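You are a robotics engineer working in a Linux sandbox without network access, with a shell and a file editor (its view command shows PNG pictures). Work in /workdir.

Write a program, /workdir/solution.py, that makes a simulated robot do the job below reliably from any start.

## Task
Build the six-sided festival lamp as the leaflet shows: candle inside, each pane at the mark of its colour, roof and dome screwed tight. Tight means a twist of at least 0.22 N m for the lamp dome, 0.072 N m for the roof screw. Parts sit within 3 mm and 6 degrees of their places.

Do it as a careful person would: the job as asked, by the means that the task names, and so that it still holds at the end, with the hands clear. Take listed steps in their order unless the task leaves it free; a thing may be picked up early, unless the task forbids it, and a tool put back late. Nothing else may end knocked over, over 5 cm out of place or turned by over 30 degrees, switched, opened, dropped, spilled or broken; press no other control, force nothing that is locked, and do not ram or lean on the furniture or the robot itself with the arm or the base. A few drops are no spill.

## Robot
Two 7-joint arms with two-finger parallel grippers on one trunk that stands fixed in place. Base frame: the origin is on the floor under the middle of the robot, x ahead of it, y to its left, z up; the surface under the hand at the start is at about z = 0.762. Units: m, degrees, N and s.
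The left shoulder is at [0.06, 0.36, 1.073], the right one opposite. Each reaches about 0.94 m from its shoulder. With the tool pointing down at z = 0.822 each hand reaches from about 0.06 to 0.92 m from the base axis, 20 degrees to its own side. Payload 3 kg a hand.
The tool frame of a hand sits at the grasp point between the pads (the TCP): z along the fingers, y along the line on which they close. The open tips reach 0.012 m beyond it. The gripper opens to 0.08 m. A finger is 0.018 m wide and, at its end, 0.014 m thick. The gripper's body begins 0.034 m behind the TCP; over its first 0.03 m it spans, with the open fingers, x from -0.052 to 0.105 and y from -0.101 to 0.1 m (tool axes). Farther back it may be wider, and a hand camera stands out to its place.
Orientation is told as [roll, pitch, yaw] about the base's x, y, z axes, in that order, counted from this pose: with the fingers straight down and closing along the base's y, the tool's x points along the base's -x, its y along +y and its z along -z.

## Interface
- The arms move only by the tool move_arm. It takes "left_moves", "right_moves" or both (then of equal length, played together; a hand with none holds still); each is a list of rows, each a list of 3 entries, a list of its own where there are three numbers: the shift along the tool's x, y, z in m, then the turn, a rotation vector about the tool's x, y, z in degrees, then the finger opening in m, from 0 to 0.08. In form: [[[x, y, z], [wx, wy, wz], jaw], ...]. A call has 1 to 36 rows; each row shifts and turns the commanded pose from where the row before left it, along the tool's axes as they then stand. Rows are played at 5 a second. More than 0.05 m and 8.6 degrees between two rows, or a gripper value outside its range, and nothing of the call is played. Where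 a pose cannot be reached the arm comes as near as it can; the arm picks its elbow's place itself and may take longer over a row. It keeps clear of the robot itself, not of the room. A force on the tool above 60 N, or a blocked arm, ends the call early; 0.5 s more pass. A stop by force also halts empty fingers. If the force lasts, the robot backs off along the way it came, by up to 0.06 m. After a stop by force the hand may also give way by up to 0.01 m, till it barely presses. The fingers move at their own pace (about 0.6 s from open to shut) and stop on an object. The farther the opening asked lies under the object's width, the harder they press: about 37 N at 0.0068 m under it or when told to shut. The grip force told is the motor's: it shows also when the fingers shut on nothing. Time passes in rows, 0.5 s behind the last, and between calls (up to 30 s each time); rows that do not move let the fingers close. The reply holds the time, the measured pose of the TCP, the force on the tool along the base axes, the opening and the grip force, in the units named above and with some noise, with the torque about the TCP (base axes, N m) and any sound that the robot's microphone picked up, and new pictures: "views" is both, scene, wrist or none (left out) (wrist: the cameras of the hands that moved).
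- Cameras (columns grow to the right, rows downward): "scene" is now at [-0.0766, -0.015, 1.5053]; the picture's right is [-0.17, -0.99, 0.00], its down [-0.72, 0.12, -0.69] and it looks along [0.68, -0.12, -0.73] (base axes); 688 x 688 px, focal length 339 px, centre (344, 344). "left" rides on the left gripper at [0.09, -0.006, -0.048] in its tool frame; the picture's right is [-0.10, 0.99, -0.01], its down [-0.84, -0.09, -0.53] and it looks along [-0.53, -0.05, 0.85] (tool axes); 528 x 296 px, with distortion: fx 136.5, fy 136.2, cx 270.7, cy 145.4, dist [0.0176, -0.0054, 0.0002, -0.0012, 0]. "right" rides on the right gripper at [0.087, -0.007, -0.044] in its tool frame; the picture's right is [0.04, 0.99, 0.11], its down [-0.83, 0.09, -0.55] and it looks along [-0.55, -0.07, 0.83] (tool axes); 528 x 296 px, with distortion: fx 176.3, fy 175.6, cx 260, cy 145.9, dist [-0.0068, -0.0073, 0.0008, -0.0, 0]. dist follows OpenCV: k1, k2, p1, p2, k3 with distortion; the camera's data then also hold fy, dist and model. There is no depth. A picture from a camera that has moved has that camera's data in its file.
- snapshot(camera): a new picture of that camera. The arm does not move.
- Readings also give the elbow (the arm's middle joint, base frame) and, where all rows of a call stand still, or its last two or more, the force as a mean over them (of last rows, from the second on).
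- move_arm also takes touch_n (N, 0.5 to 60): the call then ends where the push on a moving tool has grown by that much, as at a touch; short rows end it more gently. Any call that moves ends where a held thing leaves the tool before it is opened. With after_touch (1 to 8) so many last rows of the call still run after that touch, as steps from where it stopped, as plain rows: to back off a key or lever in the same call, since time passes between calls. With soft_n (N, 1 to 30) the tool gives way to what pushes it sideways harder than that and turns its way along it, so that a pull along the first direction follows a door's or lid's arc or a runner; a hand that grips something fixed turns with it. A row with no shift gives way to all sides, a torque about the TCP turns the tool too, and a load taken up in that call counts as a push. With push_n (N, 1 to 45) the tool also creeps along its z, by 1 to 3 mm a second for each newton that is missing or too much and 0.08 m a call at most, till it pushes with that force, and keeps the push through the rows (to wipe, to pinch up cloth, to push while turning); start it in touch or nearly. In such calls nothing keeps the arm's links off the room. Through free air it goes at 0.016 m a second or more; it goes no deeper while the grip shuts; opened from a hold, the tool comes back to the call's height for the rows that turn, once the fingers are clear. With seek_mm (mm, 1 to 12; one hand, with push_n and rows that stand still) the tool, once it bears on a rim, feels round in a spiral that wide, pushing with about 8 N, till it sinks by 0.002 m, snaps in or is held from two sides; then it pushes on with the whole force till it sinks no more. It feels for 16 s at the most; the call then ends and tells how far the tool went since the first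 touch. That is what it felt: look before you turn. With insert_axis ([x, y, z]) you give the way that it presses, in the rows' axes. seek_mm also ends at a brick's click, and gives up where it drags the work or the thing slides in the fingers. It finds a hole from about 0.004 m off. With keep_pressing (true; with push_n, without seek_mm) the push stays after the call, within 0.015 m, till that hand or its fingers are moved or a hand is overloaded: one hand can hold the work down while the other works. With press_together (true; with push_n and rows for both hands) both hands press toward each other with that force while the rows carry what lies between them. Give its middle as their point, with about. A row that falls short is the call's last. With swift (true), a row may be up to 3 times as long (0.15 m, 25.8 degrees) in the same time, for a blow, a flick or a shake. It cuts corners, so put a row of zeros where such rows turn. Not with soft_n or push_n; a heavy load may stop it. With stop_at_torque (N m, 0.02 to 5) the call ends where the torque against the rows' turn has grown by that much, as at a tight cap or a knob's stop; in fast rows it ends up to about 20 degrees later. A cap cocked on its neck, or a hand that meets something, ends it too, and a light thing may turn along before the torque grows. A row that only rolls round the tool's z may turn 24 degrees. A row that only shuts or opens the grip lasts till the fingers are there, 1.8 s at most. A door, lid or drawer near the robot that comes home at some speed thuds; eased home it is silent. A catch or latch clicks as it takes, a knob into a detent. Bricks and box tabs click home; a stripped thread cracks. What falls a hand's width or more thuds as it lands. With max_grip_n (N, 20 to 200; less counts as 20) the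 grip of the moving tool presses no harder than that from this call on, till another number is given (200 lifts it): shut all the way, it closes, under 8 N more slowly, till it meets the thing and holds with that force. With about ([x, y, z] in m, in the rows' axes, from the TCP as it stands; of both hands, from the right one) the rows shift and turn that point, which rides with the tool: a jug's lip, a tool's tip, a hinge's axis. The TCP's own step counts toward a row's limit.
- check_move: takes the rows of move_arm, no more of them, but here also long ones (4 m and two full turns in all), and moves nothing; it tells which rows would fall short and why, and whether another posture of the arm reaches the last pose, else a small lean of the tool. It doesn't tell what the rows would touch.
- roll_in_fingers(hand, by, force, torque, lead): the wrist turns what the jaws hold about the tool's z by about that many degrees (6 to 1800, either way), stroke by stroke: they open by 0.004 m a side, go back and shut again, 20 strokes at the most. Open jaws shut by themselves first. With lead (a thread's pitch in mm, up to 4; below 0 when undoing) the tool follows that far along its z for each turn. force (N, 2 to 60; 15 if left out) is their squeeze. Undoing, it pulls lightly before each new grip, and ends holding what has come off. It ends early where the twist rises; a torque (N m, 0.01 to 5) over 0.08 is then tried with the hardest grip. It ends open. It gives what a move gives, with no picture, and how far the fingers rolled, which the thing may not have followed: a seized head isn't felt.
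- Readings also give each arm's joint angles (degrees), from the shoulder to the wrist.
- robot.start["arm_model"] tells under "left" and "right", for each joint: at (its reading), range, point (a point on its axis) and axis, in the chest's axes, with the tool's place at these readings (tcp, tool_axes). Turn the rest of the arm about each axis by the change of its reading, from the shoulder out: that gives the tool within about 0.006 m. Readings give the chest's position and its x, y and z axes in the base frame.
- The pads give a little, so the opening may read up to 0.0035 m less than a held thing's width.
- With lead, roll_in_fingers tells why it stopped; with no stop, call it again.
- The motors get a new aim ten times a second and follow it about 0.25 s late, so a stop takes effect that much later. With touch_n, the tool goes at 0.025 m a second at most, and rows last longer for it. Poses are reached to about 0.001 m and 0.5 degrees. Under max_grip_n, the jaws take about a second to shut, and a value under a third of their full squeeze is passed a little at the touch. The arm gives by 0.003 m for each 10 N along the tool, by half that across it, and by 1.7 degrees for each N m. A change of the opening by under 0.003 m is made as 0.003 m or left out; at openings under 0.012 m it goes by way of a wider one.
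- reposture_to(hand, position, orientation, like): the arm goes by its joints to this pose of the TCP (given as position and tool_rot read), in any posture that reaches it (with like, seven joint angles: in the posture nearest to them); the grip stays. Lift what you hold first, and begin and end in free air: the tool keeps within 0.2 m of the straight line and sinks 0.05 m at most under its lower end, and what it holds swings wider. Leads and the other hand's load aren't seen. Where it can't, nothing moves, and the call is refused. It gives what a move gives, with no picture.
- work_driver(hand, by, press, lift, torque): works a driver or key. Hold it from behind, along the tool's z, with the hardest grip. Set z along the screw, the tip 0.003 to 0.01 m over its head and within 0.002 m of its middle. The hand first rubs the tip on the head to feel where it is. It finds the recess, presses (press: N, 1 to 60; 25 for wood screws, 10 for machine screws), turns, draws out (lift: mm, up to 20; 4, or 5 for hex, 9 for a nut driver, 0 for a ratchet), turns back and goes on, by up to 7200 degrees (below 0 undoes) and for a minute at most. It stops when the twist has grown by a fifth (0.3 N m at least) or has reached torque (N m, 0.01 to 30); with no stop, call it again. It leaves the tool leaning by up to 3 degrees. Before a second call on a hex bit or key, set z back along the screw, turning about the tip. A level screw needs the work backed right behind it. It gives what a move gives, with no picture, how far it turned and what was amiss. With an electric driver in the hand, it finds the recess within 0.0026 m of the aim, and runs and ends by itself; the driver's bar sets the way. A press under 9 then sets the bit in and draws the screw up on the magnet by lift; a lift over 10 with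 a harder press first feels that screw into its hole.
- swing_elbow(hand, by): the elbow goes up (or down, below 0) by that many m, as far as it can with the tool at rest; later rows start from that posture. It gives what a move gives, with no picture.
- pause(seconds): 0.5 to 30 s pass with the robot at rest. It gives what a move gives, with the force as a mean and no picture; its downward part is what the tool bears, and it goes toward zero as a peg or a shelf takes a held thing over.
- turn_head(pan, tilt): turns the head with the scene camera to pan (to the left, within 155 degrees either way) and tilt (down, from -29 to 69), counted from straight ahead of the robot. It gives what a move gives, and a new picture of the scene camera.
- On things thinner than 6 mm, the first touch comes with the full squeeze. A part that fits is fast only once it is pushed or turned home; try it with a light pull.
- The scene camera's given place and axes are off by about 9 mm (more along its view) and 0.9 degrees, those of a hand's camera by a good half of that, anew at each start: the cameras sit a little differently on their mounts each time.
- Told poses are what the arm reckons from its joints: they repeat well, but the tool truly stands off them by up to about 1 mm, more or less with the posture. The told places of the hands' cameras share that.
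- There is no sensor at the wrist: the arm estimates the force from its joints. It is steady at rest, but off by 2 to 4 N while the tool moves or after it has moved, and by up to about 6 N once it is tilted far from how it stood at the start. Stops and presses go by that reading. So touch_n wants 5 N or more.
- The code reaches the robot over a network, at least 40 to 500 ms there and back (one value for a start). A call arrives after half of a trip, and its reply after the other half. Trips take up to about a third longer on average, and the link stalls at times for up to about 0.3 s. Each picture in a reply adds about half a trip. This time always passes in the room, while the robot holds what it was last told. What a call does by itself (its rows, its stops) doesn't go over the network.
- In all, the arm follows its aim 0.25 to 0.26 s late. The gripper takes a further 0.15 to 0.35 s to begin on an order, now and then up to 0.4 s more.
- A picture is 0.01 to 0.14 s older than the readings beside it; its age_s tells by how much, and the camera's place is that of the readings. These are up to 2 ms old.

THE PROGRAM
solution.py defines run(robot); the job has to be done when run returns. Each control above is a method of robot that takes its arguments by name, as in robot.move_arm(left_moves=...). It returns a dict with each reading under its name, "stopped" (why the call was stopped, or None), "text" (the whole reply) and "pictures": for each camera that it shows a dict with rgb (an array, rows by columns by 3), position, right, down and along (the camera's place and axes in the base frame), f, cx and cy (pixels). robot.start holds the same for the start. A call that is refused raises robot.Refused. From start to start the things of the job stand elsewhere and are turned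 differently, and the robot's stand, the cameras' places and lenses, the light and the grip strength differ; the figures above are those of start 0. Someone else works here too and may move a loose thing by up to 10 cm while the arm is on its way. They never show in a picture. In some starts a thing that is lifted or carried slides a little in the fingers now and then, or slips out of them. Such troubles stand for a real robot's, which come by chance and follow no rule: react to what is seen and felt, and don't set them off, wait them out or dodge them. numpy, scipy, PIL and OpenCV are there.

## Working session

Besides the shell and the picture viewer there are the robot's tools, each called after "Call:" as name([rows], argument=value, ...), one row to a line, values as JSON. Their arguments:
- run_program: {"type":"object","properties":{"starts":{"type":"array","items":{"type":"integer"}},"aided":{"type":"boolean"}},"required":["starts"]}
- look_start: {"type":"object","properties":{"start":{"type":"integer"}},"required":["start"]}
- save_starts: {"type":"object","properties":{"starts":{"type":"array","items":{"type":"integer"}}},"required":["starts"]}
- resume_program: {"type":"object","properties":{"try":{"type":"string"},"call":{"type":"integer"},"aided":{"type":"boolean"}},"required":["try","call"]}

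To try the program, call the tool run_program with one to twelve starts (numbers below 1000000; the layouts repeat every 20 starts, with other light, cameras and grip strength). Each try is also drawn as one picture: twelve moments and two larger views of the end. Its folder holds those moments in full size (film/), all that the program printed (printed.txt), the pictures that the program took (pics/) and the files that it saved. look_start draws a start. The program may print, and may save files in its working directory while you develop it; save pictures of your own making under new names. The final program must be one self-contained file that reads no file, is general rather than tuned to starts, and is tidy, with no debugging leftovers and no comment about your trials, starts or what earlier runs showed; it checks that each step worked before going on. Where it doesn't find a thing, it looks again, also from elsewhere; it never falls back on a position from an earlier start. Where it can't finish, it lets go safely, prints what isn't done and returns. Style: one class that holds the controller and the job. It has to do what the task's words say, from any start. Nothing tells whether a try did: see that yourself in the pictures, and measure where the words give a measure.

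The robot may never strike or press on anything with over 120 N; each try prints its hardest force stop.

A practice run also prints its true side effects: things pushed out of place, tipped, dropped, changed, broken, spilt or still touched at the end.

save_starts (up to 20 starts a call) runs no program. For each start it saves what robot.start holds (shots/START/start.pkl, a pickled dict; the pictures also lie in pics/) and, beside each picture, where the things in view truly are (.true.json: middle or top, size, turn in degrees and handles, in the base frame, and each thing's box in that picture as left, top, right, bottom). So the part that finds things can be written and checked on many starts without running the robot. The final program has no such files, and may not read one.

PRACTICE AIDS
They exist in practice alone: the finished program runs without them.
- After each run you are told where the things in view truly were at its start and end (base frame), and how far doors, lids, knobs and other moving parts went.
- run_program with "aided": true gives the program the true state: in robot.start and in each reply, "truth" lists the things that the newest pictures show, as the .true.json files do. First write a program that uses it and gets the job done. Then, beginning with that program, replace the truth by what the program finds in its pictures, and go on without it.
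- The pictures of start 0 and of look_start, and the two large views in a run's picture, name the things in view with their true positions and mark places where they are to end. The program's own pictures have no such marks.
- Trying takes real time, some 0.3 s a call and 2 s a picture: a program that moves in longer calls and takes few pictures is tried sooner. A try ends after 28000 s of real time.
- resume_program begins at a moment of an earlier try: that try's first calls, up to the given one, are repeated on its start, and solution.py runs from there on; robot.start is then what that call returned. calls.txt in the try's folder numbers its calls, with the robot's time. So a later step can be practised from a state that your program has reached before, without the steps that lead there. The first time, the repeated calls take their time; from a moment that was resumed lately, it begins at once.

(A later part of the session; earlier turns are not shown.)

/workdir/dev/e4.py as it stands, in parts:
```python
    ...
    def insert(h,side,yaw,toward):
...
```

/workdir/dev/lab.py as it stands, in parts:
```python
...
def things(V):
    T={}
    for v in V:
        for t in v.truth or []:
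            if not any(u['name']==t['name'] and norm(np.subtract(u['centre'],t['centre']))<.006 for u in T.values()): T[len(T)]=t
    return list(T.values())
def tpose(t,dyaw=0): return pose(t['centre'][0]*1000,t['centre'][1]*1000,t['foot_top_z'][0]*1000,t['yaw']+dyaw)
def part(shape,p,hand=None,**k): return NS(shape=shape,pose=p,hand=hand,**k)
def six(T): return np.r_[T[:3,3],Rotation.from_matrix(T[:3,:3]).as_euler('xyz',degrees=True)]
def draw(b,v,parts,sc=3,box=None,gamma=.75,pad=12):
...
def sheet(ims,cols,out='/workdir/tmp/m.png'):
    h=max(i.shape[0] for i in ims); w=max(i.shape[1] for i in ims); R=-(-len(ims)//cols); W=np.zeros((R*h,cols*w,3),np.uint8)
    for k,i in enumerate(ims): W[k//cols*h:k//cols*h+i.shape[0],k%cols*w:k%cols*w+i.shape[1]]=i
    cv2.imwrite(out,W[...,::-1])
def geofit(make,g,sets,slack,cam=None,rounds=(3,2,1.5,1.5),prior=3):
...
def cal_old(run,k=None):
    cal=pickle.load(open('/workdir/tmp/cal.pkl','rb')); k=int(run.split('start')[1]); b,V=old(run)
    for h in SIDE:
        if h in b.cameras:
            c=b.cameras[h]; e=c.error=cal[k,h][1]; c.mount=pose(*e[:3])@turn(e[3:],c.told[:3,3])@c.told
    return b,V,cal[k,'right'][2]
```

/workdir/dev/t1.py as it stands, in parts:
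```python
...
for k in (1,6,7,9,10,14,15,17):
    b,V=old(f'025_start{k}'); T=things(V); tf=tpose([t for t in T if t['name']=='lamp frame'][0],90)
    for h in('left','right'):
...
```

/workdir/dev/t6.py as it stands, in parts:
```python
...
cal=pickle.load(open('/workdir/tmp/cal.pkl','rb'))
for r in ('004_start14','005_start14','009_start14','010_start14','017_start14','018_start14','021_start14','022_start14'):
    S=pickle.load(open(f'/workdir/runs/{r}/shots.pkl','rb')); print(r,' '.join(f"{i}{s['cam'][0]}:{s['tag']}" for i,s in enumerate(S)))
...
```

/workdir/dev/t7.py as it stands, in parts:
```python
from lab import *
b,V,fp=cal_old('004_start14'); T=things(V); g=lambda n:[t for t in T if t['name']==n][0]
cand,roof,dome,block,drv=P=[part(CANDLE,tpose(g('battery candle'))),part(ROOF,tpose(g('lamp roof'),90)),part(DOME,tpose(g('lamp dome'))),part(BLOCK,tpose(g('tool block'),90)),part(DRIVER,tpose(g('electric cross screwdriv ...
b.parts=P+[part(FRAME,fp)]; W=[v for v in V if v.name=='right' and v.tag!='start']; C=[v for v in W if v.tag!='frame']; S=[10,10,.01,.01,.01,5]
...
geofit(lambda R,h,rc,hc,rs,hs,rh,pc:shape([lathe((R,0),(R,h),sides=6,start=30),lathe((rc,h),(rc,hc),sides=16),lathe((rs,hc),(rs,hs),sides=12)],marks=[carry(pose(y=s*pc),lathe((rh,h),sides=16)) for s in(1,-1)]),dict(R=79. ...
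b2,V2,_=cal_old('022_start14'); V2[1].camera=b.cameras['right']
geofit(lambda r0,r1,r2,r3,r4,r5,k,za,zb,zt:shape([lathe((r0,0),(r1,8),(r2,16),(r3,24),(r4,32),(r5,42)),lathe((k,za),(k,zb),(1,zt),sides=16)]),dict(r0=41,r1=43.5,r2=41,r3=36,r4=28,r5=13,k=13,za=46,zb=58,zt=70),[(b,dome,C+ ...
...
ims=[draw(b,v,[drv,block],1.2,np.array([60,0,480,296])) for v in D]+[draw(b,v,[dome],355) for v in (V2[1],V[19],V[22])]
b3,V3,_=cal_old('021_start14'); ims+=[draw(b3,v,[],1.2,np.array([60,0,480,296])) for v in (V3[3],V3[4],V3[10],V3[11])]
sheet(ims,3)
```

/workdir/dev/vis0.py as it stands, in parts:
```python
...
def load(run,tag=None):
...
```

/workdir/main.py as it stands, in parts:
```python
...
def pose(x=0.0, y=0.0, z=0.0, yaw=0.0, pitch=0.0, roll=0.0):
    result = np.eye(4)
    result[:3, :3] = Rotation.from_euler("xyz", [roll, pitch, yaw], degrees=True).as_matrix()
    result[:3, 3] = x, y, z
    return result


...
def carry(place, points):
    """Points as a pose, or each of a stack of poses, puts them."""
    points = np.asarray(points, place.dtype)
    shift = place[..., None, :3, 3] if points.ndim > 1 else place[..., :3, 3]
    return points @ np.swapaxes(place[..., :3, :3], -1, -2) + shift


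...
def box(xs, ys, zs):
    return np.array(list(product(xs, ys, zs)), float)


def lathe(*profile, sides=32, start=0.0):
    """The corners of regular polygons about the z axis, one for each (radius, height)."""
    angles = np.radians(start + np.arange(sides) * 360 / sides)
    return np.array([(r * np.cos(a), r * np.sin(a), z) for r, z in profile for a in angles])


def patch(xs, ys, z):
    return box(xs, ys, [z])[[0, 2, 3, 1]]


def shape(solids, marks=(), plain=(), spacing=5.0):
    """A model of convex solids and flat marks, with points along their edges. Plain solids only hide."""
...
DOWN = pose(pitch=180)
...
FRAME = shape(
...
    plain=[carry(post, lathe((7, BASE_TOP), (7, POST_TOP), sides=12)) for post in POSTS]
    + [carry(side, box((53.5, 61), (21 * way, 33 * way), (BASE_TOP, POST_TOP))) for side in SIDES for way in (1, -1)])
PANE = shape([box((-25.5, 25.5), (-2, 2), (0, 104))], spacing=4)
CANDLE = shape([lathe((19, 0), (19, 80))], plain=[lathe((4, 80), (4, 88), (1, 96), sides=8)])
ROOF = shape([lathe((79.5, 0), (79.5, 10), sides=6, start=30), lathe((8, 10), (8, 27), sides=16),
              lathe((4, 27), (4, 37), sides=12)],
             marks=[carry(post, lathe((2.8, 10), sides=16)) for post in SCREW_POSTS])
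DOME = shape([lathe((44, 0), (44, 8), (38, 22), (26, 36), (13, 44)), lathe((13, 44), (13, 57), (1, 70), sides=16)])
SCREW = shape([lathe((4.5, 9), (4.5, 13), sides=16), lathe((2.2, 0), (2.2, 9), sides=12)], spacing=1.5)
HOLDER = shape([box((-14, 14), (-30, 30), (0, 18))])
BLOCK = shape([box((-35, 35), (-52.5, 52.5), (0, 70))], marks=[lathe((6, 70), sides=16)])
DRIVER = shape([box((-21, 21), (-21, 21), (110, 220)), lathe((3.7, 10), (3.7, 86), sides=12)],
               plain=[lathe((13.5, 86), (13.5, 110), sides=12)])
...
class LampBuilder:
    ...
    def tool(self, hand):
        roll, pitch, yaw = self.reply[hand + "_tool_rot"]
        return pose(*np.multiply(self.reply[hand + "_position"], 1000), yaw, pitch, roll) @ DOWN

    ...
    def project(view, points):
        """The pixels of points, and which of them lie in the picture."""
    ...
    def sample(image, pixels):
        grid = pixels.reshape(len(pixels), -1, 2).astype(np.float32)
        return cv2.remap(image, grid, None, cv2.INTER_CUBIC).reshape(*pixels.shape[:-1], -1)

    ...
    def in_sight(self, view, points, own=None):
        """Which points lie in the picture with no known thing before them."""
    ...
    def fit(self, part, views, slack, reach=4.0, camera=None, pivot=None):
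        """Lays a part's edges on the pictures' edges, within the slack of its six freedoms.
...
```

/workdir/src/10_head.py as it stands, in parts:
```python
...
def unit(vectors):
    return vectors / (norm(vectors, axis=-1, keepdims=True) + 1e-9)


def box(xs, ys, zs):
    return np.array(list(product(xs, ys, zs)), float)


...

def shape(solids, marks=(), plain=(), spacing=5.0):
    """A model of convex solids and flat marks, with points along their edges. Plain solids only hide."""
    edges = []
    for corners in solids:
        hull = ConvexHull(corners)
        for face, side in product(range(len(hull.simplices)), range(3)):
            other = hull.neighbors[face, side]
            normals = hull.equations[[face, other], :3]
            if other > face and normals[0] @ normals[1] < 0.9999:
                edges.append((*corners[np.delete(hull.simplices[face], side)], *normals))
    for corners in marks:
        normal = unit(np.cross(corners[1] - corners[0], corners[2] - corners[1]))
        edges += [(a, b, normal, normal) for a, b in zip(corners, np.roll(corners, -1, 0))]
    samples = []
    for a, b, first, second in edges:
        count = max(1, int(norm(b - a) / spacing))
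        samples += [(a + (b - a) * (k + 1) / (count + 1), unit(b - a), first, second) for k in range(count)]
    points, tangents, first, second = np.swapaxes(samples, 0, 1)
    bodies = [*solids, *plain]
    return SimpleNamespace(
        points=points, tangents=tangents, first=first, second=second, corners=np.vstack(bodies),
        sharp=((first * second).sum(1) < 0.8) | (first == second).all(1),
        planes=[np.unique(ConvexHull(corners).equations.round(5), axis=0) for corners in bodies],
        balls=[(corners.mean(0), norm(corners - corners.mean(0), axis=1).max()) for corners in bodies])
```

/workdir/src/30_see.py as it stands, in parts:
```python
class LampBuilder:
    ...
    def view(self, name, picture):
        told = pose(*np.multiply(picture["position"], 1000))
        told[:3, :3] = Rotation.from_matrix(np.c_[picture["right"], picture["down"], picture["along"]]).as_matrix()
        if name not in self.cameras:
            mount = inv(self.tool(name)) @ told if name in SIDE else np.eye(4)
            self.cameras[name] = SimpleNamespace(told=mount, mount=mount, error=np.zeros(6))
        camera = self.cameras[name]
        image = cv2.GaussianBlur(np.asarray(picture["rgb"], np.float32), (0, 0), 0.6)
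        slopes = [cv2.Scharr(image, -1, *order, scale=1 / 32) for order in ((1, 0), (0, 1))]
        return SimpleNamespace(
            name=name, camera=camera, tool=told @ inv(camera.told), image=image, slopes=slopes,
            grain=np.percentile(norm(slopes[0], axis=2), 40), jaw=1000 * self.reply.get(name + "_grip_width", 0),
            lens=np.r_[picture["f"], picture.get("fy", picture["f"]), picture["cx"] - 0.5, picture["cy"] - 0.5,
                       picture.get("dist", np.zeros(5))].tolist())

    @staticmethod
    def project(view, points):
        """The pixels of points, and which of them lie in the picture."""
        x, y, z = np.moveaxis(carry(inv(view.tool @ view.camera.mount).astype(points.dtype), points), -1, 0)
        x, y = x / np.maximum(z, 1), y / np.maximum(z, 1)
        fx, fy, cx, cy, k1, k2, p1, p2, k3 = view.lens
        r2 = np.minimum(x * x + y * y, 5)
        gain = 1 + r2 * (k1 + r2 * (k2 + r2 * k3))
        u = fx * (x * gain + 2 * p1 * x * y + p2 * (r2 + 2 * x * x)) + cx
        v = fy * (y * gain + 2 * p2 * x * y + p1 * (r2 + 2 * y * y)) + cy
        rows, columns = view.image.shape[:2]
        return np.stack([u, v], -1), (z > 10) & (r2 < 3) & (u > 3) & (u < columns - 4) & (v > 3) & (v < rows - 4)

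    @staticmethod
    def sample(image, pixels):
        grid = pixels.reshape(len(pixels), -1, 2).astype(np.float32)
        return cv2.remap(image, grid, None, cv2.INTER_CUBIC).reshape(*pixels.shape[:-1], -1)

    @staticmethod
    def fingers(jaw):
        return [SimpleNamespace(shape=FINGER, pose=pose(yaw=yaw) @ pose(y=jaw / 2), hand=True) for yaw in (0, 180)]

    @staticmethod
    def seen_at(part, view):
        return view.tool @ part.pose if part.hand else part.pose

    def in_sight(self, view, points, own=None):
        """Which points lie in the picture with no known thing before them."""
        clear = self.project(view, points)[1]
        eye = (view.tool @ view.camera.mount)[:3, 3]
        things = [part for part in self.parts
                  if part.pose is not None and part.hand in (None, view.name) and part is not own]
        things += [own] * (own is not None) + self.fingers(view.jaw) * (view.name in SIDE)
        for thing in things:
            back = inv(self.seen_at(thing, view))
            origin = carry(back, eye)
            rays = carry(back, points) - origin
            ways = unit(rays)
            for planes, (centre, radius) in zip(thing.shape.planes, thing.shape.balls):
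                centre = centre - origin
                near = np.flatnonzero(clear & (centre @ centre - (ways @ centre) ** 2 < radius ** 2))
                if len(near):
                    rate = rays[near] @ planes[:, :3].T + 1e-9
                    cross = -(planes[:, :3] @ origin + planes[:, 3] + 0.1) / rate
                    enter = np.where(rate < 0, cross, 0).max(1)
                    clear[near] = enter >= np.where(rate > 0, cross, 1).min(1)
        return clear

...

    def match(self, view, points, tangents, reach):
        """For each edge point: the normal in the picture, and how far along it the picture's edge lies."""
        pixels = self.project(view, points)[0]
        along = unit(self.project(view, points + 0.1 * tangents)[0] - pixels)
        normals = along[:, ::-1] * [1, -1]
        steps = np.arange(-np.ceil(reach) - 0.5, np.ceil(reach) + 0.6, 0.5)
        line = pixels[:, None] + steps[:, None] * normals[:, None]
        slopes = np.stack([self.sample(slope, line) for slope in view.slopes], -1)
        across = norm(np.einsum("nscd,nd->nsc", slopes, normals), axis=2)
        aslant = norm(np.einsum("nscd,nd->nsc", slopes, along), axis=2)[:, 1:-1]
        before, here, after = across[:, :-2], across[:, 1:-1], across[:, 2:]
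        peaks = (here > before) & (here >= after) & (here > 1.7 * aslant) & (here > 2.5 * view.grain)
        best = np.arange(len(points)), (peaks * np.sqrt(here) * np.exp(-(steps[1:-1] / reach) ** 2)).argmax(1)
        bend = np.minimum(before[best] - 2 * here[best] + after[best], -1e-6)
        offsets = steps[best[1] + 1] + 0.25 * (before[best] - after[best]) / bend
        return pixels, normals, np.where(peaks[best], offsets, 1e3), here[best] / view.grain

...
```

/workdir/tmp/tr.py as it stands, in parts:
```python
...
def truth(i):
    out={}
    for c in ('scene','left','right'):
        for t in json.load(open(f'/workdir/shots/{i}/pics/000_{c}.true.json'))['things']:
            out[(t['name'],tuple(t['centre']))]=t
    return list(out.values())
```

View /workdir/tmp/m.png

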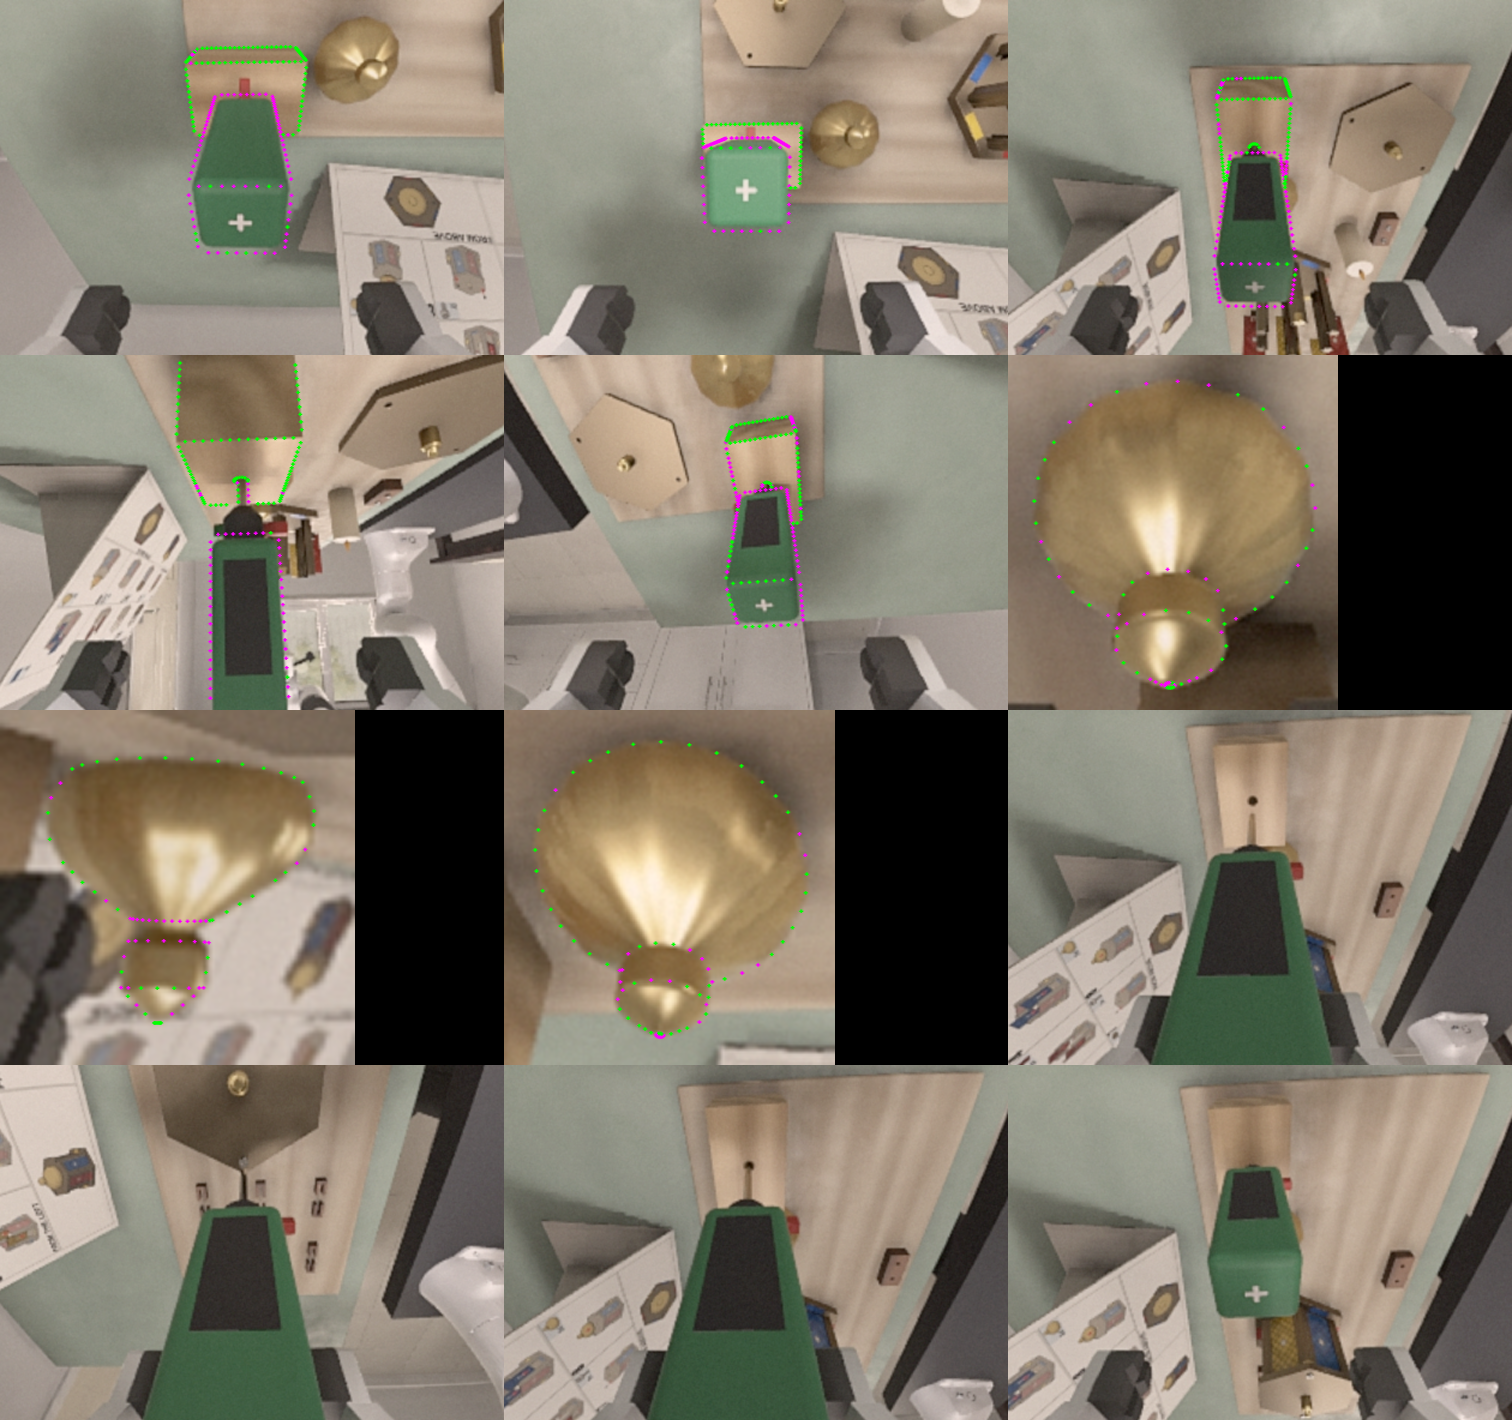

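```bash
cd /workdir/dev && cat > t8.py <<'EOF'
from lab import *
b,V,fp=cal_old('004_start14'); T=things(V); g=lambda n:[t for t in T if t['name']==n][0]
cand,roof,dome,block,drv=P=[part(CANDLE,tpose(g('battery candle'))),part(ROOF,tpose(g('lamp roof'),90)),part(DOME,tpose(g('lamp dome'))),part(BLOCK,tpose(g('tool block'),90)),part(DRIVER,tpose(g('electric cross screwdriver'),90)@pose(z=-86))]
b.parts=P+[part(FRAME,fp)]; W=[v for v in V if v.name=='right' and v.tag!='start']; C=[v for v in W if v.tag!='frame']; S=[10,10,.01,.01,.01,5]
b2,V2,_=cal_old('022_start14')
for st in(0,15):
  dome.pose=tpose(g('lamp dome'))
  geofit(lambda r0,r1,r2,r3,r4,r5,k,za,zb,zt:shape([lathe((r0,0),(r1,8),(r2,16),(r3,24),(r4,32),(r5,44),sides=12,start=st),lathe((k,za),(k,zb),(1,zt),sides=16)]),dict(r0=41,r1=44,r2=43.5,r3=39,r4=29,r5=10.5,k=13,za=48,zb=61,zt=70),[(b,dome,C+[V2[1]])],[10,10,.01,.01,.01,.5],rounds=(3,2,2,1.5))
def drvs(w,z0,z1,pw,pa,pb,py,cl,cw,rs,zc):
    r=4.; ball=lathe(*[(r*np.cos(a),r*np.sin(a)) for a in np.radians([-75,-45,-15,15,45,75])],sides=12,start=15)
    body=(box((-w,w),(-w,w),(z0,z1))[:,None]+ball).reshape(-1,3)
    return shape([body,lathe((rs,12),(rs,86),sides=12)],marks=[carry(pose(yaw=a)@pose(roll=90),patch((-pw,pw),(pa,pb),py)) for a in(0,180)]+[patch((-cl,cl),(-cw,cw),zc),patch((-cw,cw),(-cl,cl),zc)],plain=[lathe((7,86),(13.5,98),(13.5,114),sides=12)])
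b3,V3,_=cal_old('021_start14'); held=part(DRIVER,inv(V3[2].tool)@drv.pose,'right'); b3.parts=[held]
D=[v for v in V if v.tag=='driver']+[V[22]]
gg=geofit(drvs,dict(w=17,z0=117,z1=216,pw=13.5,pa=126,pb=186,py=21.4,cl=5.5,cw=1,rs=3.2,zc=220.5),[(b,drv,D)],[10,10,.01,2,2,5],rounds=(5,4,3,2,2,1.5)); print(six(drv.pose))
held.shape=drv.shape
for i in(3,4,5,6,7,10): print(b3.fit(held,[V3[i]],[5,5,5,3,3,3],pivot=np.zeros(3)).round(2),six(held.pose),six(V3[i].tool@held.pose)[:3],[t['pivot'] for t in V3[i].truth if 'shaft' in t['name']])
ims=[draw(b,v,[drv],380) for v in D[:4]]+[draw(b3,V3[10],[held],380)]
b4,V4,_=cal_old('018_start14'); s1=part(SCREW,pose(345.3,-195.6,799)); s2=part(SCREW,pose(344.2,-225.6,799)); b4.parts=[s1,s2,part(HOLDER,pose(345,-210,790,-2))]
b5,V5,_=cal_old('018_start14'); s3=part(SCREW,pose(z=22)@DOWN,'right'); b5.parts=[s3]
geofit(lambda r,za,zb,rt,rs,z0:shape([lathe((r,za),(r,zb),(rt,13),sides=16),lathe((rs,z0),(rs,za),sides=12)],spacing=1.5),dict(r=4.5,za=9,zb=12,rt=3.5,rs=2.3,z0=0),[(b4,s1,[V4[1]]),(b4,s2,[V4[1],V4[2],V4[3],V4[7]]),(b5,s3,[V5[3],V5[4]])],[2,2,.01,.01,.01,.01],rounds=(2,2,1.5,1.5),prior=1); print(six(s1.pose),six(s2.pose),six(s3.pose))
ims+=[draw(b4,V4[1],[s2],380),draw(b5,V5[3],[s3],380),draw(b,V2[1],[dome],380)]
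sheet(ims,4)
sets=[]
for k in(6,14,15):
    b,V,fp=cal_old(f'025_start{k}'); b.parts=[part(PANE,tpose(t)) for t in things(V) if 'pane' in t['name']]; sets+=[(b,p,[v for v in V if v.name=='left' and v.tag!='start']) for p in b.parts]; b.parts.append(part(FRAME,fp))
geofit(lambda a,c,h,z0:shape([box((-a,a),(-c,c),(z0,h))],spacing=4),dict(a=25.5,c=2,h=104,z0=0),sets,S,rounds=(2,1.5))
EOF
python3 t8.py
```

```text
{'r0': 40.91, 'r1': 44.45, 'r2': 44.06, 'r3': 39.79, 'r4': 28.8, 'r5': 10.12, 'k': 12.71, 'za': 49.67, 'zb': 61.39, 'zt': 70.63} score [0.63]
{'r0': 40.71, 'r1': 43.7, 'r2': 43.62, 'r3': 39.51, 'r4': 30.41, 'r5': 9.98, 'k': 12.83, 'za': 49.87, 'zb': 61.41, 'zt': 70.8} score [0.69]
{'w': 16.51, 'z0': 116.24, 'z1': 215.38, 'pw': 12.83, 'pa': 126.07, 'pb': 189.95, 'py': 21.45, 'cl': 5.17, 'cw': 1.34, 'rs': 3.38, 'zc': 220.36} score [0.82]
[ 548.29 -407.82  796.      0.27   -0.49   -0.77]
0.83 [  -2.71    0.02  196.83 -178.83   -0.03  -90.29] [ 546.58 -405.15  893.28] [[0.546, -0.406, 0.893]]
0.68 [  -2.22    0.32  197.02 -179.03   -0.16  -90.08] [496.09  -1.86 930.26] [[0.496, -0.003, 0.929]]
0.83 [  -1.59    0.34  196.94 -179.2    -0.17  -90.06] [496.65  -3.93 917.67] [[0.497, -0.005, 0.917]]
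0.72 [  -1.52    0.55  196.9  -179.22   -0.24  -90.04] [496.47  -3.51 938.04] [[0.497, -0.005, 0.937]]
0.83 [  -1.36    0.23  197.08 -179.32   -0.15  -89.97] [ 492.47 -135.15  929.9 ] [[0.492, -0.136, 0.929]]
0.83 [  -1.77    0.09  196.9  -179.13   -0.1   -89.84] [ 548.94 -407.97  867.89] [[0.548, -0.409, 0.867]]
{'r': 4.53, 'za': 8.98, 'zb': 12.0, 'rt': 3.6, 'rs': 2.33, 'z0': 0.86} score [0.59 0.66 0.66]
[ 345.63 -195.96  799.      0.      0.     -0.  ] [ 344.34 -225.95  799.      0.      0.     -0.  ] [   0.83   -0.03   22.    180.     -0.   -180.  ]
{'a': 25.03, 'c': 1.94, 'h': 103.83, 'z0': 0.57} score [0.84 0.79 0.8  0.83 0.79 0.76 0.81 0.77 0.74 0.81 0.74 0.81 0.83 0.84 0.82 0.81 0.84 0.85]
```

View /workdir/tmp/m.png

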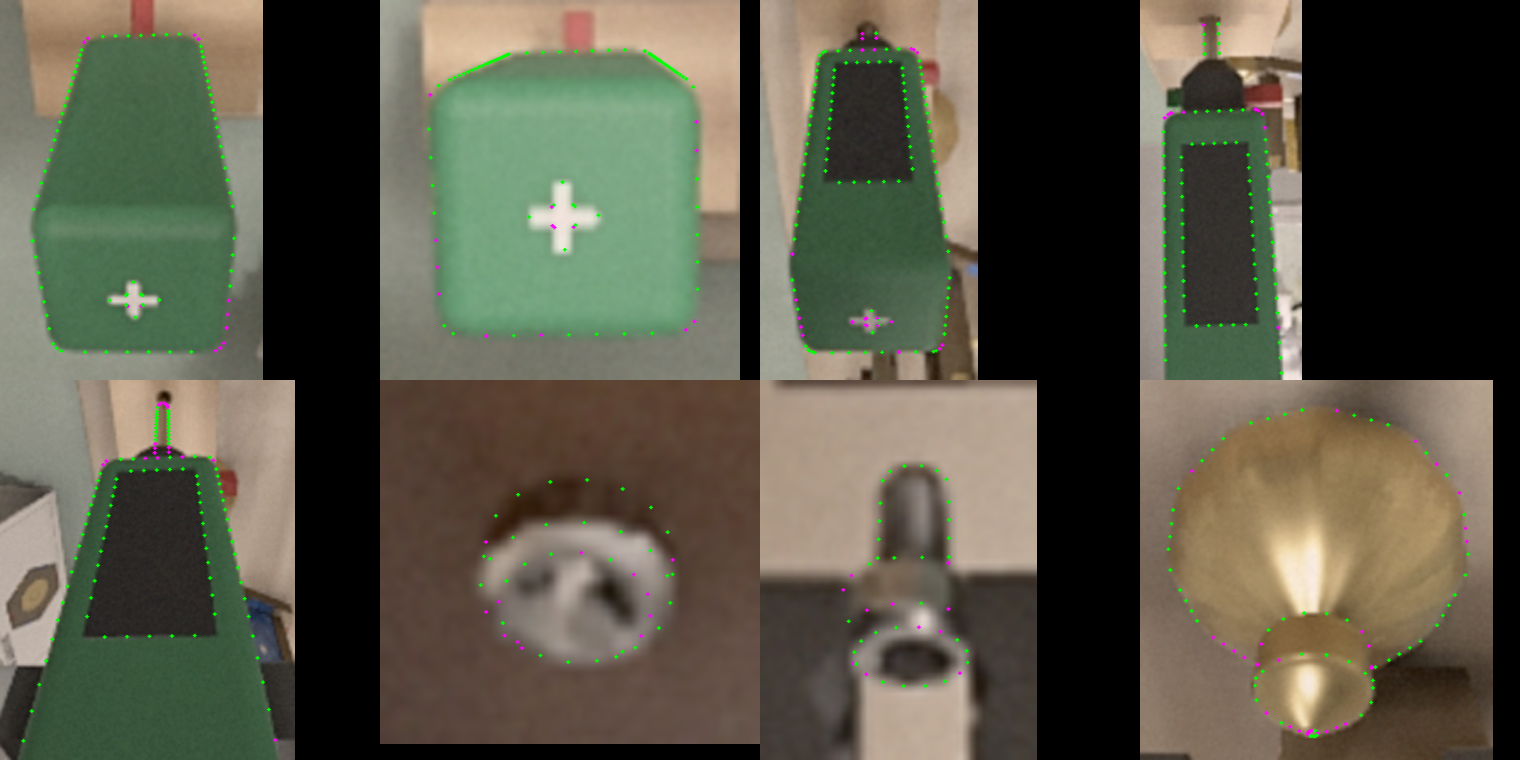

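```bash
cd /workdir && cat > src/20_models.py <<'EOF'
# ---------------------------------------------------------------- the kit and the hand

DOWN = pose(pitch=180)
SIDE = {"left": 1, "right": -1}
POST_TOP, POST_CIRCLE, BASE_TOP, SLOT_RADIUS = 122.0, 66.0, 16.0, 57.16
POSTS = [pose(yaw=angle) @ pose(POST_CIRCLE) for angle in range(30, 360, 60)]
SCREW_POSTS = [pose(y=POST_CIRCLE), pose(y=-POST_CIRCLE)]
SIDES = [pose(yaw=angle) for angle in range(0, 360, 60)]

FRAME = shape(
    [lathe((87, 0.3), (87, 15.6), sides=6, start=30)],
    marks=[carry(side, patch((63.4, 75), (-17.1, 17.1), 16.6)) for side in SIDES] + [lathe((22.5, 22.7))]
    + [carry(post, lathe((radius, POST_TOP), sides=16)) for post in SCREW_POSTS for radius in (2.4, 7.3)],
    plain=[carry(post, lathe((7, BASE_TOP), (7, POST_TOP), sides=12)) for post in POSTS]
    + [carry(side, box((53.5, 61), (21 * way, 33 * way), (BASE_TOP, POST_TOP))) for side in SIDES for way in (1, -1)])
PANE = shape([box((-25.1, 25.1), (-2, 2), (0.4, 103.9))], spacing=4)
CANDLE = shape([lathe((18.7, 0), (19, 77.5))], plain=[lathe((3, 78), (4, 86), (1, 96), sides=8)])
ROOF = shape([lathe((79.3, 0), (79.3, 10), sides=6, start=30), lathe((8, 10), (8, 27), sides=16),
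              lathe((3.7, 27), (3.7, 37), sides=12)],
             marks=[carry(post, lathe((3, 10), sides=16)) for post in SCREW_POSTS])
DOME = shape([lathe((40.7, 0), (43.7, 8), (43.6, 16), (39.5, 24), (30.4, 32), (10, 44), sides=12),
              lathe((12.8, 49.5), (12.8, 61.4), (1, 70.6), sides=16)])
SCREW = shape([lathe((4.5, 9), (4.5, 12), (3.6, 13), sides=16), lathe((2.3, 0.8), (2.3, 9), sides=12)], spacing=1.5)
ROUNDING = lathe((1, -3.9), (2.8, -2.8), (3.9, -1), (3.9, 1), (2.8, 2.8), (1, 3.9), sides=12, start=15)
DRIVER = shape(
    [(box((-16.5, 16.5), (-16.5, 16.5), (116.2, 215.4))[:, None] + ROUNDING).reshape(-1, 3),
     lathe((3.3, 12), (3.3, 86), sides=12)],
    marks=[carry(pose(yaw=yaw, roll=90), patch((-12.8, 12.8), (126, 190), 21.4)) for yaw in (0, 180)]
    + [carry(pose(yaw=yaw), patch((1.3, 5.2), (-1.3, 1.3), 220.3)) for yaw in range(0, 360, 90)],
    plain=[lathe((7, 86), (13.5, 98), (13.5, 114), sides=12), box((-32, 32), (-4, 4), (98, 107))])
HOLDER = shape([box((-14, 14), (-31.2, 31.2), (0, 17.8))])
BLOCK = shape([box((-35, 35), (-52.5, 52.5), (0, 70))], marks=[lathe((5.4, 70), sides=16)])
BOARD = shape([box((-160, 160), (-400, 400), (-10, 0))], spacing=20)
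FINGER = shape([box((-9.5, 9.5), (2, 8.95), (-5.4, 8.95))], spacing=2,
               plain=[box((-11, 11), (0, 2.5), (-8, 10)), box((-9, 9), (9.1, 14), (-4, 9)),
                      np.r_[box((-9, 9), (9.1, 14), [-4]), box((-9, 9), (17, 26), (-22, -34))]])
CAMERA_SLACK = np.array([5, 5, 5, 0.5, 0.5, 0.5])
USE_FINGERS = True


EOF
cd dev && cat > t9.py <<'EOF'
from lab import *
import collections
rng=np.random.default_rng(0); D=collections.defaultdict(list); WB=[]
def scene_parts(V,fp):
    P=[part(FRAME,fp,name='frame')]
    for t in things(V):
        n=t['name']; m={'pane':PANE,'candle':CANDLE,'lamp roof':ROOF,'dome':DOME,'block':BLOCK,'roof screw':SCREW}
        for key,sh in m.items():
            if key in n: P.append(part(sh,tpose(t,90*(sh in(ROOF,BLOCK) if False else key in('lamp roof','block'))),name=n.split()[0] if key=='pane' else key))
        if n=='electric cross screwdriver': p=tpose(t,90); p[2,3]=fp[2,3]+6; P.append(part(DRIVER,p,name='driver'))
    return P
if __name__=='__main__':
  for k in (1,6,7,9,10,14,15,17):
    b,V,fp=cal_old(f'025_start{k}'); P=scene_parts(V,fp)+[part(HOLDER,fp@pose(-144,-144.5),name='holder'),part(BOARD,fp@pose(-20),name='board')]
    for v in V:
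        if v.name=='scene': continue
        X=carry(v.tool,box([9],(-v.jaw/2-11.5,v.jaw/2+11.5),(-2,2,5))); u,ok=b.project(v,X); w=np.median(b.sample(v.image,u),0); w/=w.mean(); WB.append(w)
        for p in P:
            lo,hi=p.shape.corners.min(0),p.shape.corners.max(0); X=rng.uniform(lo,hi,(300,3)); X=X[(X@p.shape.planes[0][:,:3].T+p.shape.planes[0][:,3]).max(1)<-1.5][:60]; X=carry(p.pose,X)
            b.parts=[q for q in P if q is not p and q.name!='board']; ok=b.in_sight(v,X)
            if ok.any(): c=b.sample(v.image,b.project(v,X[ok])[0]); D[p.name].append(np.c_[c,c/w])
    print(k,np.mean(WB[-9:],0),np.std(WB[-9:],0),np.mean(WB[-18:-9],0))
  for n,c in D.items():
    c=np.vstack(c).astype(np.float32); s=n.ljust(10)
    for o in(0,3):
        H=cv2.cvtColor(c[None,:,o:o+3].copy(),cv2.COLOR_RGB2HSV)[0]; H[:,0]=(H[:,0]+60)%360-60; q=np.percentile(H*[1,100,1],[3,15,50,85,97],axis=0).round().astype(int); s+=f' H{q[:,0]} S{q[:,1]}'
    print(s,'V',q[:,2])
EOF
python3 t9.py
```

```text
1 [1.   1.02 0.98] [0.01 0.01 0.01] [1.   1.02 0.98]
6 [0.98 1.03 1.  ] [0.01 0.01 0.01] [1.   1.03 0.97]
7 [0.99 1.03 0.98] [0.01 0.01 0.01] [1.   1.01 0.99]
9 [1.03 1.01 0.96] [0.01 0.01 0.01] [1.04 1.02 0.94]
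10 [1.01 0.99 1.  ] [0.01 0.01 0.01] [1.03 1.01 0.96]
14 [1.08 1.   0.93] [0.01 0.01 0.01] [1.03 1.03 0.94]
15 [0.97 1.   1.03] [0.01 0.01 0.01] [1.02 0.98 1.  ]
17 [0.96 1.04 1.  ] [0.01 0.01 0.01] [0.99 1.02 0.99]
frame      H[ 12  28  35  41 219] S[18 28 39 54 66] H[  8  28  32  37 221] S[19 27 37 52 65] V [ 34  51  80 127 170]
blue       H[  1 211 218 226 252] S[ 4 13 38 54 64] H[-18 214 220 233 265] S[ 6 15 40 55 65] V [ 48  64  84 107 136]
yellow     H[33 37 41 44 47] S[36 48 63 72 79] H[31 36 40 42 44] S[35 47 62 71 79] V [ 66  87 113 139 172]
red        H[-1  3  8 15 23] S[27 43 59 69 77] H[-3  2  7 12 18] S[27 41 58 68 76] V [ 56  75  95 119 153]
candle     H[25 31 40 52 75] S[ 6 11 20 28 34] H[21 30 34 39 43] S[ 5  9 18 25 30] V [ 87 111 150 210 244]
lamp roof  H[26 30 36 42 45] S[22 26 31 37 45] H[27 29 33 36 38] S[23 26 30 34 44] V [ 73  88 106 130 175]
dome       H[33 36 42 47 59] S[11 31 45 53 60] H[33 36 39 43 50] S[ 7 29 44 51 58] V [ 92 108 135 202 247]
driver     H[ 28  86 133 139 164] S[ 2  8 44 53 58] H[  7 113 135 140 254] S[ 2  5 44 52 56] V [ 27  40  77 101 146]
block      H[27 29 33 38 40] S[28 35 42 47 52] H[26 29 31 34 36] S[28 33 40 46 50] V [ 79  99 123 168 195]
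roof screw H[-20  15  29  52  99] S[ 3  5 14 23 29] H[-11   9  19  32  66] S[ 2  4 10 19 25] V [ 79  96 120 187 230]
holder     H[10 17 23 30 47] S[14 23 32 42 56] H[12 15 19 25 32] S[16 23 31 40 54] V [ 36  62 100 126 149]
board      H[21 27 35 43 50] S[12 18 23 29 36] H[19 25 30 34 38] S[14 17 21 25 33] V [ 71 106 140 164 182]
```

```bash
cd /workdir && python3 - <<'EOF'
p='src/10_head.py'; s=open(p).read()
s=s.replace("def shape(solids, marks=(), plain=(), spacing=5.0):","def shape(solids, marks=(), plain=(), spacing=5.0, core=None):")
s=s.replace('''    bodies = [*solids, *plain]
''','''    bodies = [*solids, *plain]
    if core is None:
        core = thinned(solids[0] + 0.35 * (solids[0].mean(0) - solids[0]), 11)
''').replace("corners=np.vstack(bodies),","corners=np.vstack(bodies), core=core,")
s=s.replace('''def box(''','''def thinned(rows, count):
    return rows[np.linspace(0, len(rows) - 1, min(count, len(rows))).astype(int)]


def spread_out(origin, xs, ys, zs=(0,), yaws=(0,), rests=(np.eye(4),)):
    """Every resting pose, at every turn and every grid point in the origin's axes."""
    turns = np.array([origin @ pose(yaw=yaw) @ rest for yaw in yaws for rest in rests], np.float32)
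    shifts = np.stack(np.meshgrid(xs, ys, zs), -1).reshape(-1, 1, 3) @ origin[:3, :3].T
    poses = np.tile(turns, (len(shifts), 1, 1, 1))
    poses[..., :3, 3] += shifts
    return poses.reshape(-1, 4, 4)


def box(''')
open(p,'w').write(s)
p='src/20_models.py'; s=open(p).read()
s=s.replace("for side in SIDES for way in (1, -1)])","for side in SIDES for way in (1, -1)],\n    core=np.vstack([carry(post, box([0], [0], (50, 95))) for post in POSTS]))")
s=s.replace("(0.4, 103.9))], spacing=4)","(0.4, 103.9))], spacing=4, core=box((-19, 0, 19), [0], (24, 42, 70, 96)))")
s=s.replace("CAMERA_SLACK =","""
# Bounds on hue, saturation and brightness (as a share of the picture's median).
TONES = {"red": ((-25, 0.33, 0.2), (16, 1, 9)), "yellow": ((32, 0.42, 0.3), (62, 1, 9)),
         "blue": ((195, 0.12, 0.2), (270, 1, 9)), "green": ((105, 0.33, 0.15), (160, 1, 9)),
         "brass": ((32, 0.3, 0.5), (58, 0.68, 9)), "wood": ((20, 0.15, 0.3), (44, 0.56, 9)),
         "pale": ((-60, 0, 0.5), (300, 0.33, 9)), "steel": ((-60, 0, 0), (300, 0.2, 9)),
         "russet": ((0, 0.12, 0.1), (28, 0.6, 9)), "dark": ((-60, 0, 0), (300, 1, 0.7))}
CAMERA_SLACK =""")
open(p,'w').write(s)
p='src/30_see.py'; s=open(p).read()
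s=s.replace("error=np.zeros(6))","error=np.zeros(6), white=np.ones(3))").replace("image=image, slopes=slopes,","image=image, slopes=slopes, maps={},")
open(p,'w').write(s)
EOF
cat > src/35_find.py <<'EOF'
    # ------------------------------------------------------------ finding things

    @staticmethod
    def tone_map(view, tone):
        """Which pixels of a view have a tone."""
        if tone not in view.maps:
            hsv = cv2.cvtColor(view.image / view.camera.white.astype(np.float32), cv2.COLOR_RGB2HSV)
            hsv[..., 0] = (hsv[..., 0] + 60) % 360 - 60
            hsv[..., 2] /= np.median(hsv[..., 2])
            view.maps[tone] = ((hsv >= TONES[tone][0]) & (hsv <= TONES[tone][1])).all(2)
        return view.maps[tone]

    @staticmethod
    def edge_map(view):
        """For each of eight directions, each pixel's distance from the nearest edge that runs that way."""
        if "edges" not in view.maps:
            channel = np.hypot(*view.slopes).argmax(2)[..., None]
            dx, dy = (np.take_along_axis(slope, channel, 2)[..., 0] * 50 / view.grain for slope in view.slopes)
            edges = cv2.Canny(dx.astype(np.int16), dy.astype(np.int16), 110, 190, L2gradient=True) > 0
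            way = np.arctan2(dx, -dy) * 8 / np.pi
            view.maps["edges"] = np.array([
                cv2.distanceTransform(np.uint8(~edges | (abs((way - k + 4) % 8 - 4) > 1)), cv2.DIST_L2, 3)
                for k in range(8)])
        return view.maps["edges"]

    def pixels_of(self, view, points):
        pixels, inside = self.project(view, points)
        columns, rows = np.moveaxis(np.where(inside[..., None], pixels + 0.5, 0).astype(np.int32), -1, 0)
        return pixels, rows, columns, inside

    def tone_score(self, part, views, poses):
        """For each pose: the share of the part's core that has its tone."""
        hits = count = 0
        for view in views:
            _, rows, columns, inside = self.pixels_of(view, carry(poses, part.shape.core))
            if len(poses) == 1:
                inside = self.in_sight(view, carry(poses[0], part.shape.core), without=part)[None]
            hits = hits + (self.tone_map(view, part.tone)[rows, columns] & inside).sum(1)
            count = count + inside.sum(1)
        return hits / (count + 2)

    def edge_score(self, part, views, poses, blur):
        """For each pose: how well the part's outline lies, within a blur in mm, on edges of its direction."""
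        hits, count = np.zeros((2, len(poses)))
        for view in views:
            eyes = np.einsum("nji,nj->ni", poses[:, :3, :3], (view.tool @ view.camera.mount)[:3, 3] - poses[:, :3, 3])
            aspects = np.round(3 * unit(eyes - part.shape.core.mean(0))) @ [1, 7, 49]
            for aspect in np.unique(aspects):
                group = np.flatnonzero(aspects == aspect)
                shown = thinned(self.facing(part.shape, eyes[group].mean(0)), 48)
                points, tangents = part.shape.points[shown], part.shape.tangents[shown]
                for some in np.array_split(group, 1 + len(group) // 5000):
                    pixels, rows, columns, inside = self.pixels_of(view, carry(poses[some], points))
                    along = self.project(view, carry(poses[some], points + tangents))[0] - pixels
                    way = np.round(np.arctan2(along[..., 1], along[..., 0]) * (8 / np.pi)).astype(np.int32)
                    width = 1 + blur * view.lens[0] / norm(eyes[some], axis=1)[:, None]
                    close = [np.exp(-(self.edge_map(view)[(way + k) % 8, rows, columns] / width) ** 2) for k in (0, 4)]
                    hits[some] += ((close[0] - close[1] / 2) * inside).sum(1)
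                    count[some] += inside.sum(1)
        return hits / (count + 15)

    def search(self, part, views, poses, blur, slack, tries=8):
        """Fits the part at the likeliest of many poses. Returns each result's score and pose, the best first."""
        tones = self.tone_score(part, views, poses)
        keep = tones >= 0.55 * tones.max()
        poses = poses[keep]
        scores = self.edge_score(part, views, poses, blur) * (1 + tones[keep])
        known, results = part.pose, []
        middles = carry(poses, part.shape.core.mean(0))
        for _ in range(tries):
            best = scores.argmax()
            scores[norm(middles - middles[best], axis=1) < 3 * blur] = -1
            part.pose = poses[best].astype(float)
            share = self.fit(part, views, slack, reach=3)
            results.append((share * min(1, 0.4 + self.tone_score(part, views, part.pose[None])[0]), part.pose))
        part.pose = known
        return sorted(results, key=lambda result: -result[0])

EOF
python3 - <<'EOF'
p='/workdir/src/30_see.py'; s=open(p).read()
i=s.index("    def in_sight"); j=s.index("    def match")
s=s[:i]+'''    @staticmethod
    def hidden(model, eye, points):
        """Which points a model hides from an eye, all in the model's axes."""
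        rays = points - eye
        ways, result = unit(rays), np.zeros(len(points), bool)
        for planes, (centre, radius) in zip(model.planes, model.balls):
            centre = centre - eye
            near = np.flatnonzero(~result & (centre @ centre - (ways @ centre) ** 2 < radius ** 2))
            if len(near):
                rate = rays[near] @ planes[:, :3].T + 1e-9
                cross = -(planes[:, :3] @ eye + planes[:, 3] + 0.1) / rate
                result[near] = np.where(rate < 0, cross, 0).max(1) < np.where(rate > 0, cross, 1).min(1)
        return result

    def facing(self, model, eye):
        """The numbers of a model's edge points that show as edges from an eye in the model's axes."""
        first, second = (((eye - model.points) * normals).sum(1) > 0 for normals in (model.first, model.second))
        shown = np.flatnonzero((first ^ second) | (first & model.sharp))
        return shown[~self.hidden(model, eye, model.points[shown])]

    def in_sight(self, view, points, without=None):
        """Which points lie in the picture with no known thing before them."""
        clear = self.project(view, points)[1]
        eye = (view.tool @ view.camera.mount)[:3, 3]
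        things = [part for part in self.parts
                  if part.pose is not None and part.hand in (None, view.name) and part is not without]
        for thing in things + self.fingers(view.jaw) * (view.name in SIDE):
            back = inv(self.seen_at(thing, view))
            clear[clear] = ~self.hidden(thing.shape, carry(back, eye), carry(back, points[clear]))
        return clear

    def outline(self, view, part):
        """The points on a part's edges that a view shows, and the edges' directions."""
        model, place = part.shape, self.seen_at(part, view)
        shown = self.facing(model, (inv(place) @ view.tool @ view.camera.mount)[:3, 3])
        shown = shown[self.in_sight(view, carry(place, model.points[shown]), without=part)]
        return carry(place, model.points[shown]), model.tangents[shown] @ place[:3, :3].T

'''+s[j:]
open(p,'w').write(s)
EOF
cd dev && cat > t10.py <<'EOF'
from lab import *
sys.path.insert(0,'/workdir/tmp'); from tr import truth
for i in list(range(20))+list(range(100,120)):
    s=pickle.load(open(f'/workdir/shots/{i}/start.pkl','rb')); b=LampBuilder(NS(start=s)); v=[v for v in b.views if v.name=='scene']; t=time.time()
    tf=tpose([t for t in truth(i) if t['name']=='lamp frame'][0],90); f=part(FRAME,None,tone='dark')
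    R=b.search(f,v,spread_out(pose(),np.arange(350,800,6),np.arange(-350,250,6),np.arange(680,880,30),np.arange(-24,25,8)),4,[30,30,30,.1,.1,8],tries=12)
    e=[six(p)-six(tf) for _,p in R]; bad=[round(r[0],2) for r,x in zip(R,e) if norm(x[:3])>120]
    print(i,f'{R[0][0]:.2f}',e[0][[0,1,2,5]].round(),bad[:1],f'{time.time()-t:.1f}s',end=' | ' if i%2==0 else '\n')
EOF
python3 t10.py
```

```text
0 0.78 [ 3. -3. -4.  0.] [] 0.9s | 1 0.72 [ -7. -11.  -5.   0.] [] 0.7s
2 0.78 [-14.  -6.   5.  -1.] [] 0.6s | 3 0.77 [10. -2. -4. -0.] [np.float64(0.42)] 0.9s
4 0.75 [ 10. -20. -10.   0.] [] 0.6s | 5 0.76 [ 11. -14.  -8.   1.] [np.float64(0.46)] 0.7s
6 0.75 [11. -5. -5. -1.] [] 0.9s | 7 0.80 [-1.  8.  8. -0.] [] 0.7s
8 0.78 [-7. -6.  6. -1.] [] 0.6s | 9 0.77 [19.  3. -4.  0.] [] 0.8s
10 0.72 [10.  9.  0. -0.] [] 0.7s | 11 0.73 [-10. -12. -19.  -0.] [np.float64(0.34)] 0.8s
12 0.76 [-15.  10.  16.   0.] [] 0.8s | 13 0.79 [-19.  -2.   0.  -1.] [] 0.7s
14 0.73 [16.  2.  7.  0.] [np.float64(0.3)] 0.7s | 15 0.74 [  7. -22.  -6.  -0.] [] 0.7s
16 0.77 [-0.  8. -1.  0.] [] 0.7s | 17 0.74 [ -1. -10.   8.  -1.] [] 0.8s
18 0.77 [  1.   5. -17.  -1.] [] 0.7s | 19 0.68 [ 15.  -7. -16.   0.] [] 0.7s
100 0.78 [10. -8. -3. -0.] [np.float64(0.42)] 0.8s | 101 0.74 [  6.   8. -19.   1.] [] 0.7s
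102 0.71 [ 15. -18. -17.  -0.] [] 0.7s | 103 0.74 [  6. -10.  12.  -0.] [np.float64(0.36)] 0.9s
104 0.77 [ 6. -5. -7.  0.] [] 0.6s | 105 0.73 [-5.  9. 10. -0.] [] 0.7s
106 0.70 [ 8. -4. -1.  1.] [] 0.9s | 107 0.74 [ -4. -20.  -7.  -1.] [] 0.8s
108 0.76 [-8.  6. -1. -0.] [] 0.6s | 109 0.71 [ 2.  3. -8. -1.] [] 0.8s
110 0.73 [  6. -20. -10.  -0.] [] 0.7s | 111 0.71 [-6. -5. 21. -0.] [np.float64(0.4)] 0.9s
112 0.77 [ -6. -27. -16.  -1.] [np.float64(0.37)] 0.7s | 113 0.73 [-2. 12.  5. -0.] [np.float64(0.43)] 0.7s
114 0.77 [ -1. -11.   8.   1.] [] 0.7s | Traceback (most recent call last):
  File "/workdir/dev/t10.py", line 5, in <module>
    tf=tpose([t for t in truth(i) if t['name']=='lamp frame'][0],90); f=part(FRAME,None,tone='dark')
             ~~~~~~~~~~~~~~~~~~~~~~~~~~~~~~~~~~~~~~~~~~~~~~~~^^^
IndexError: list index out of range
```

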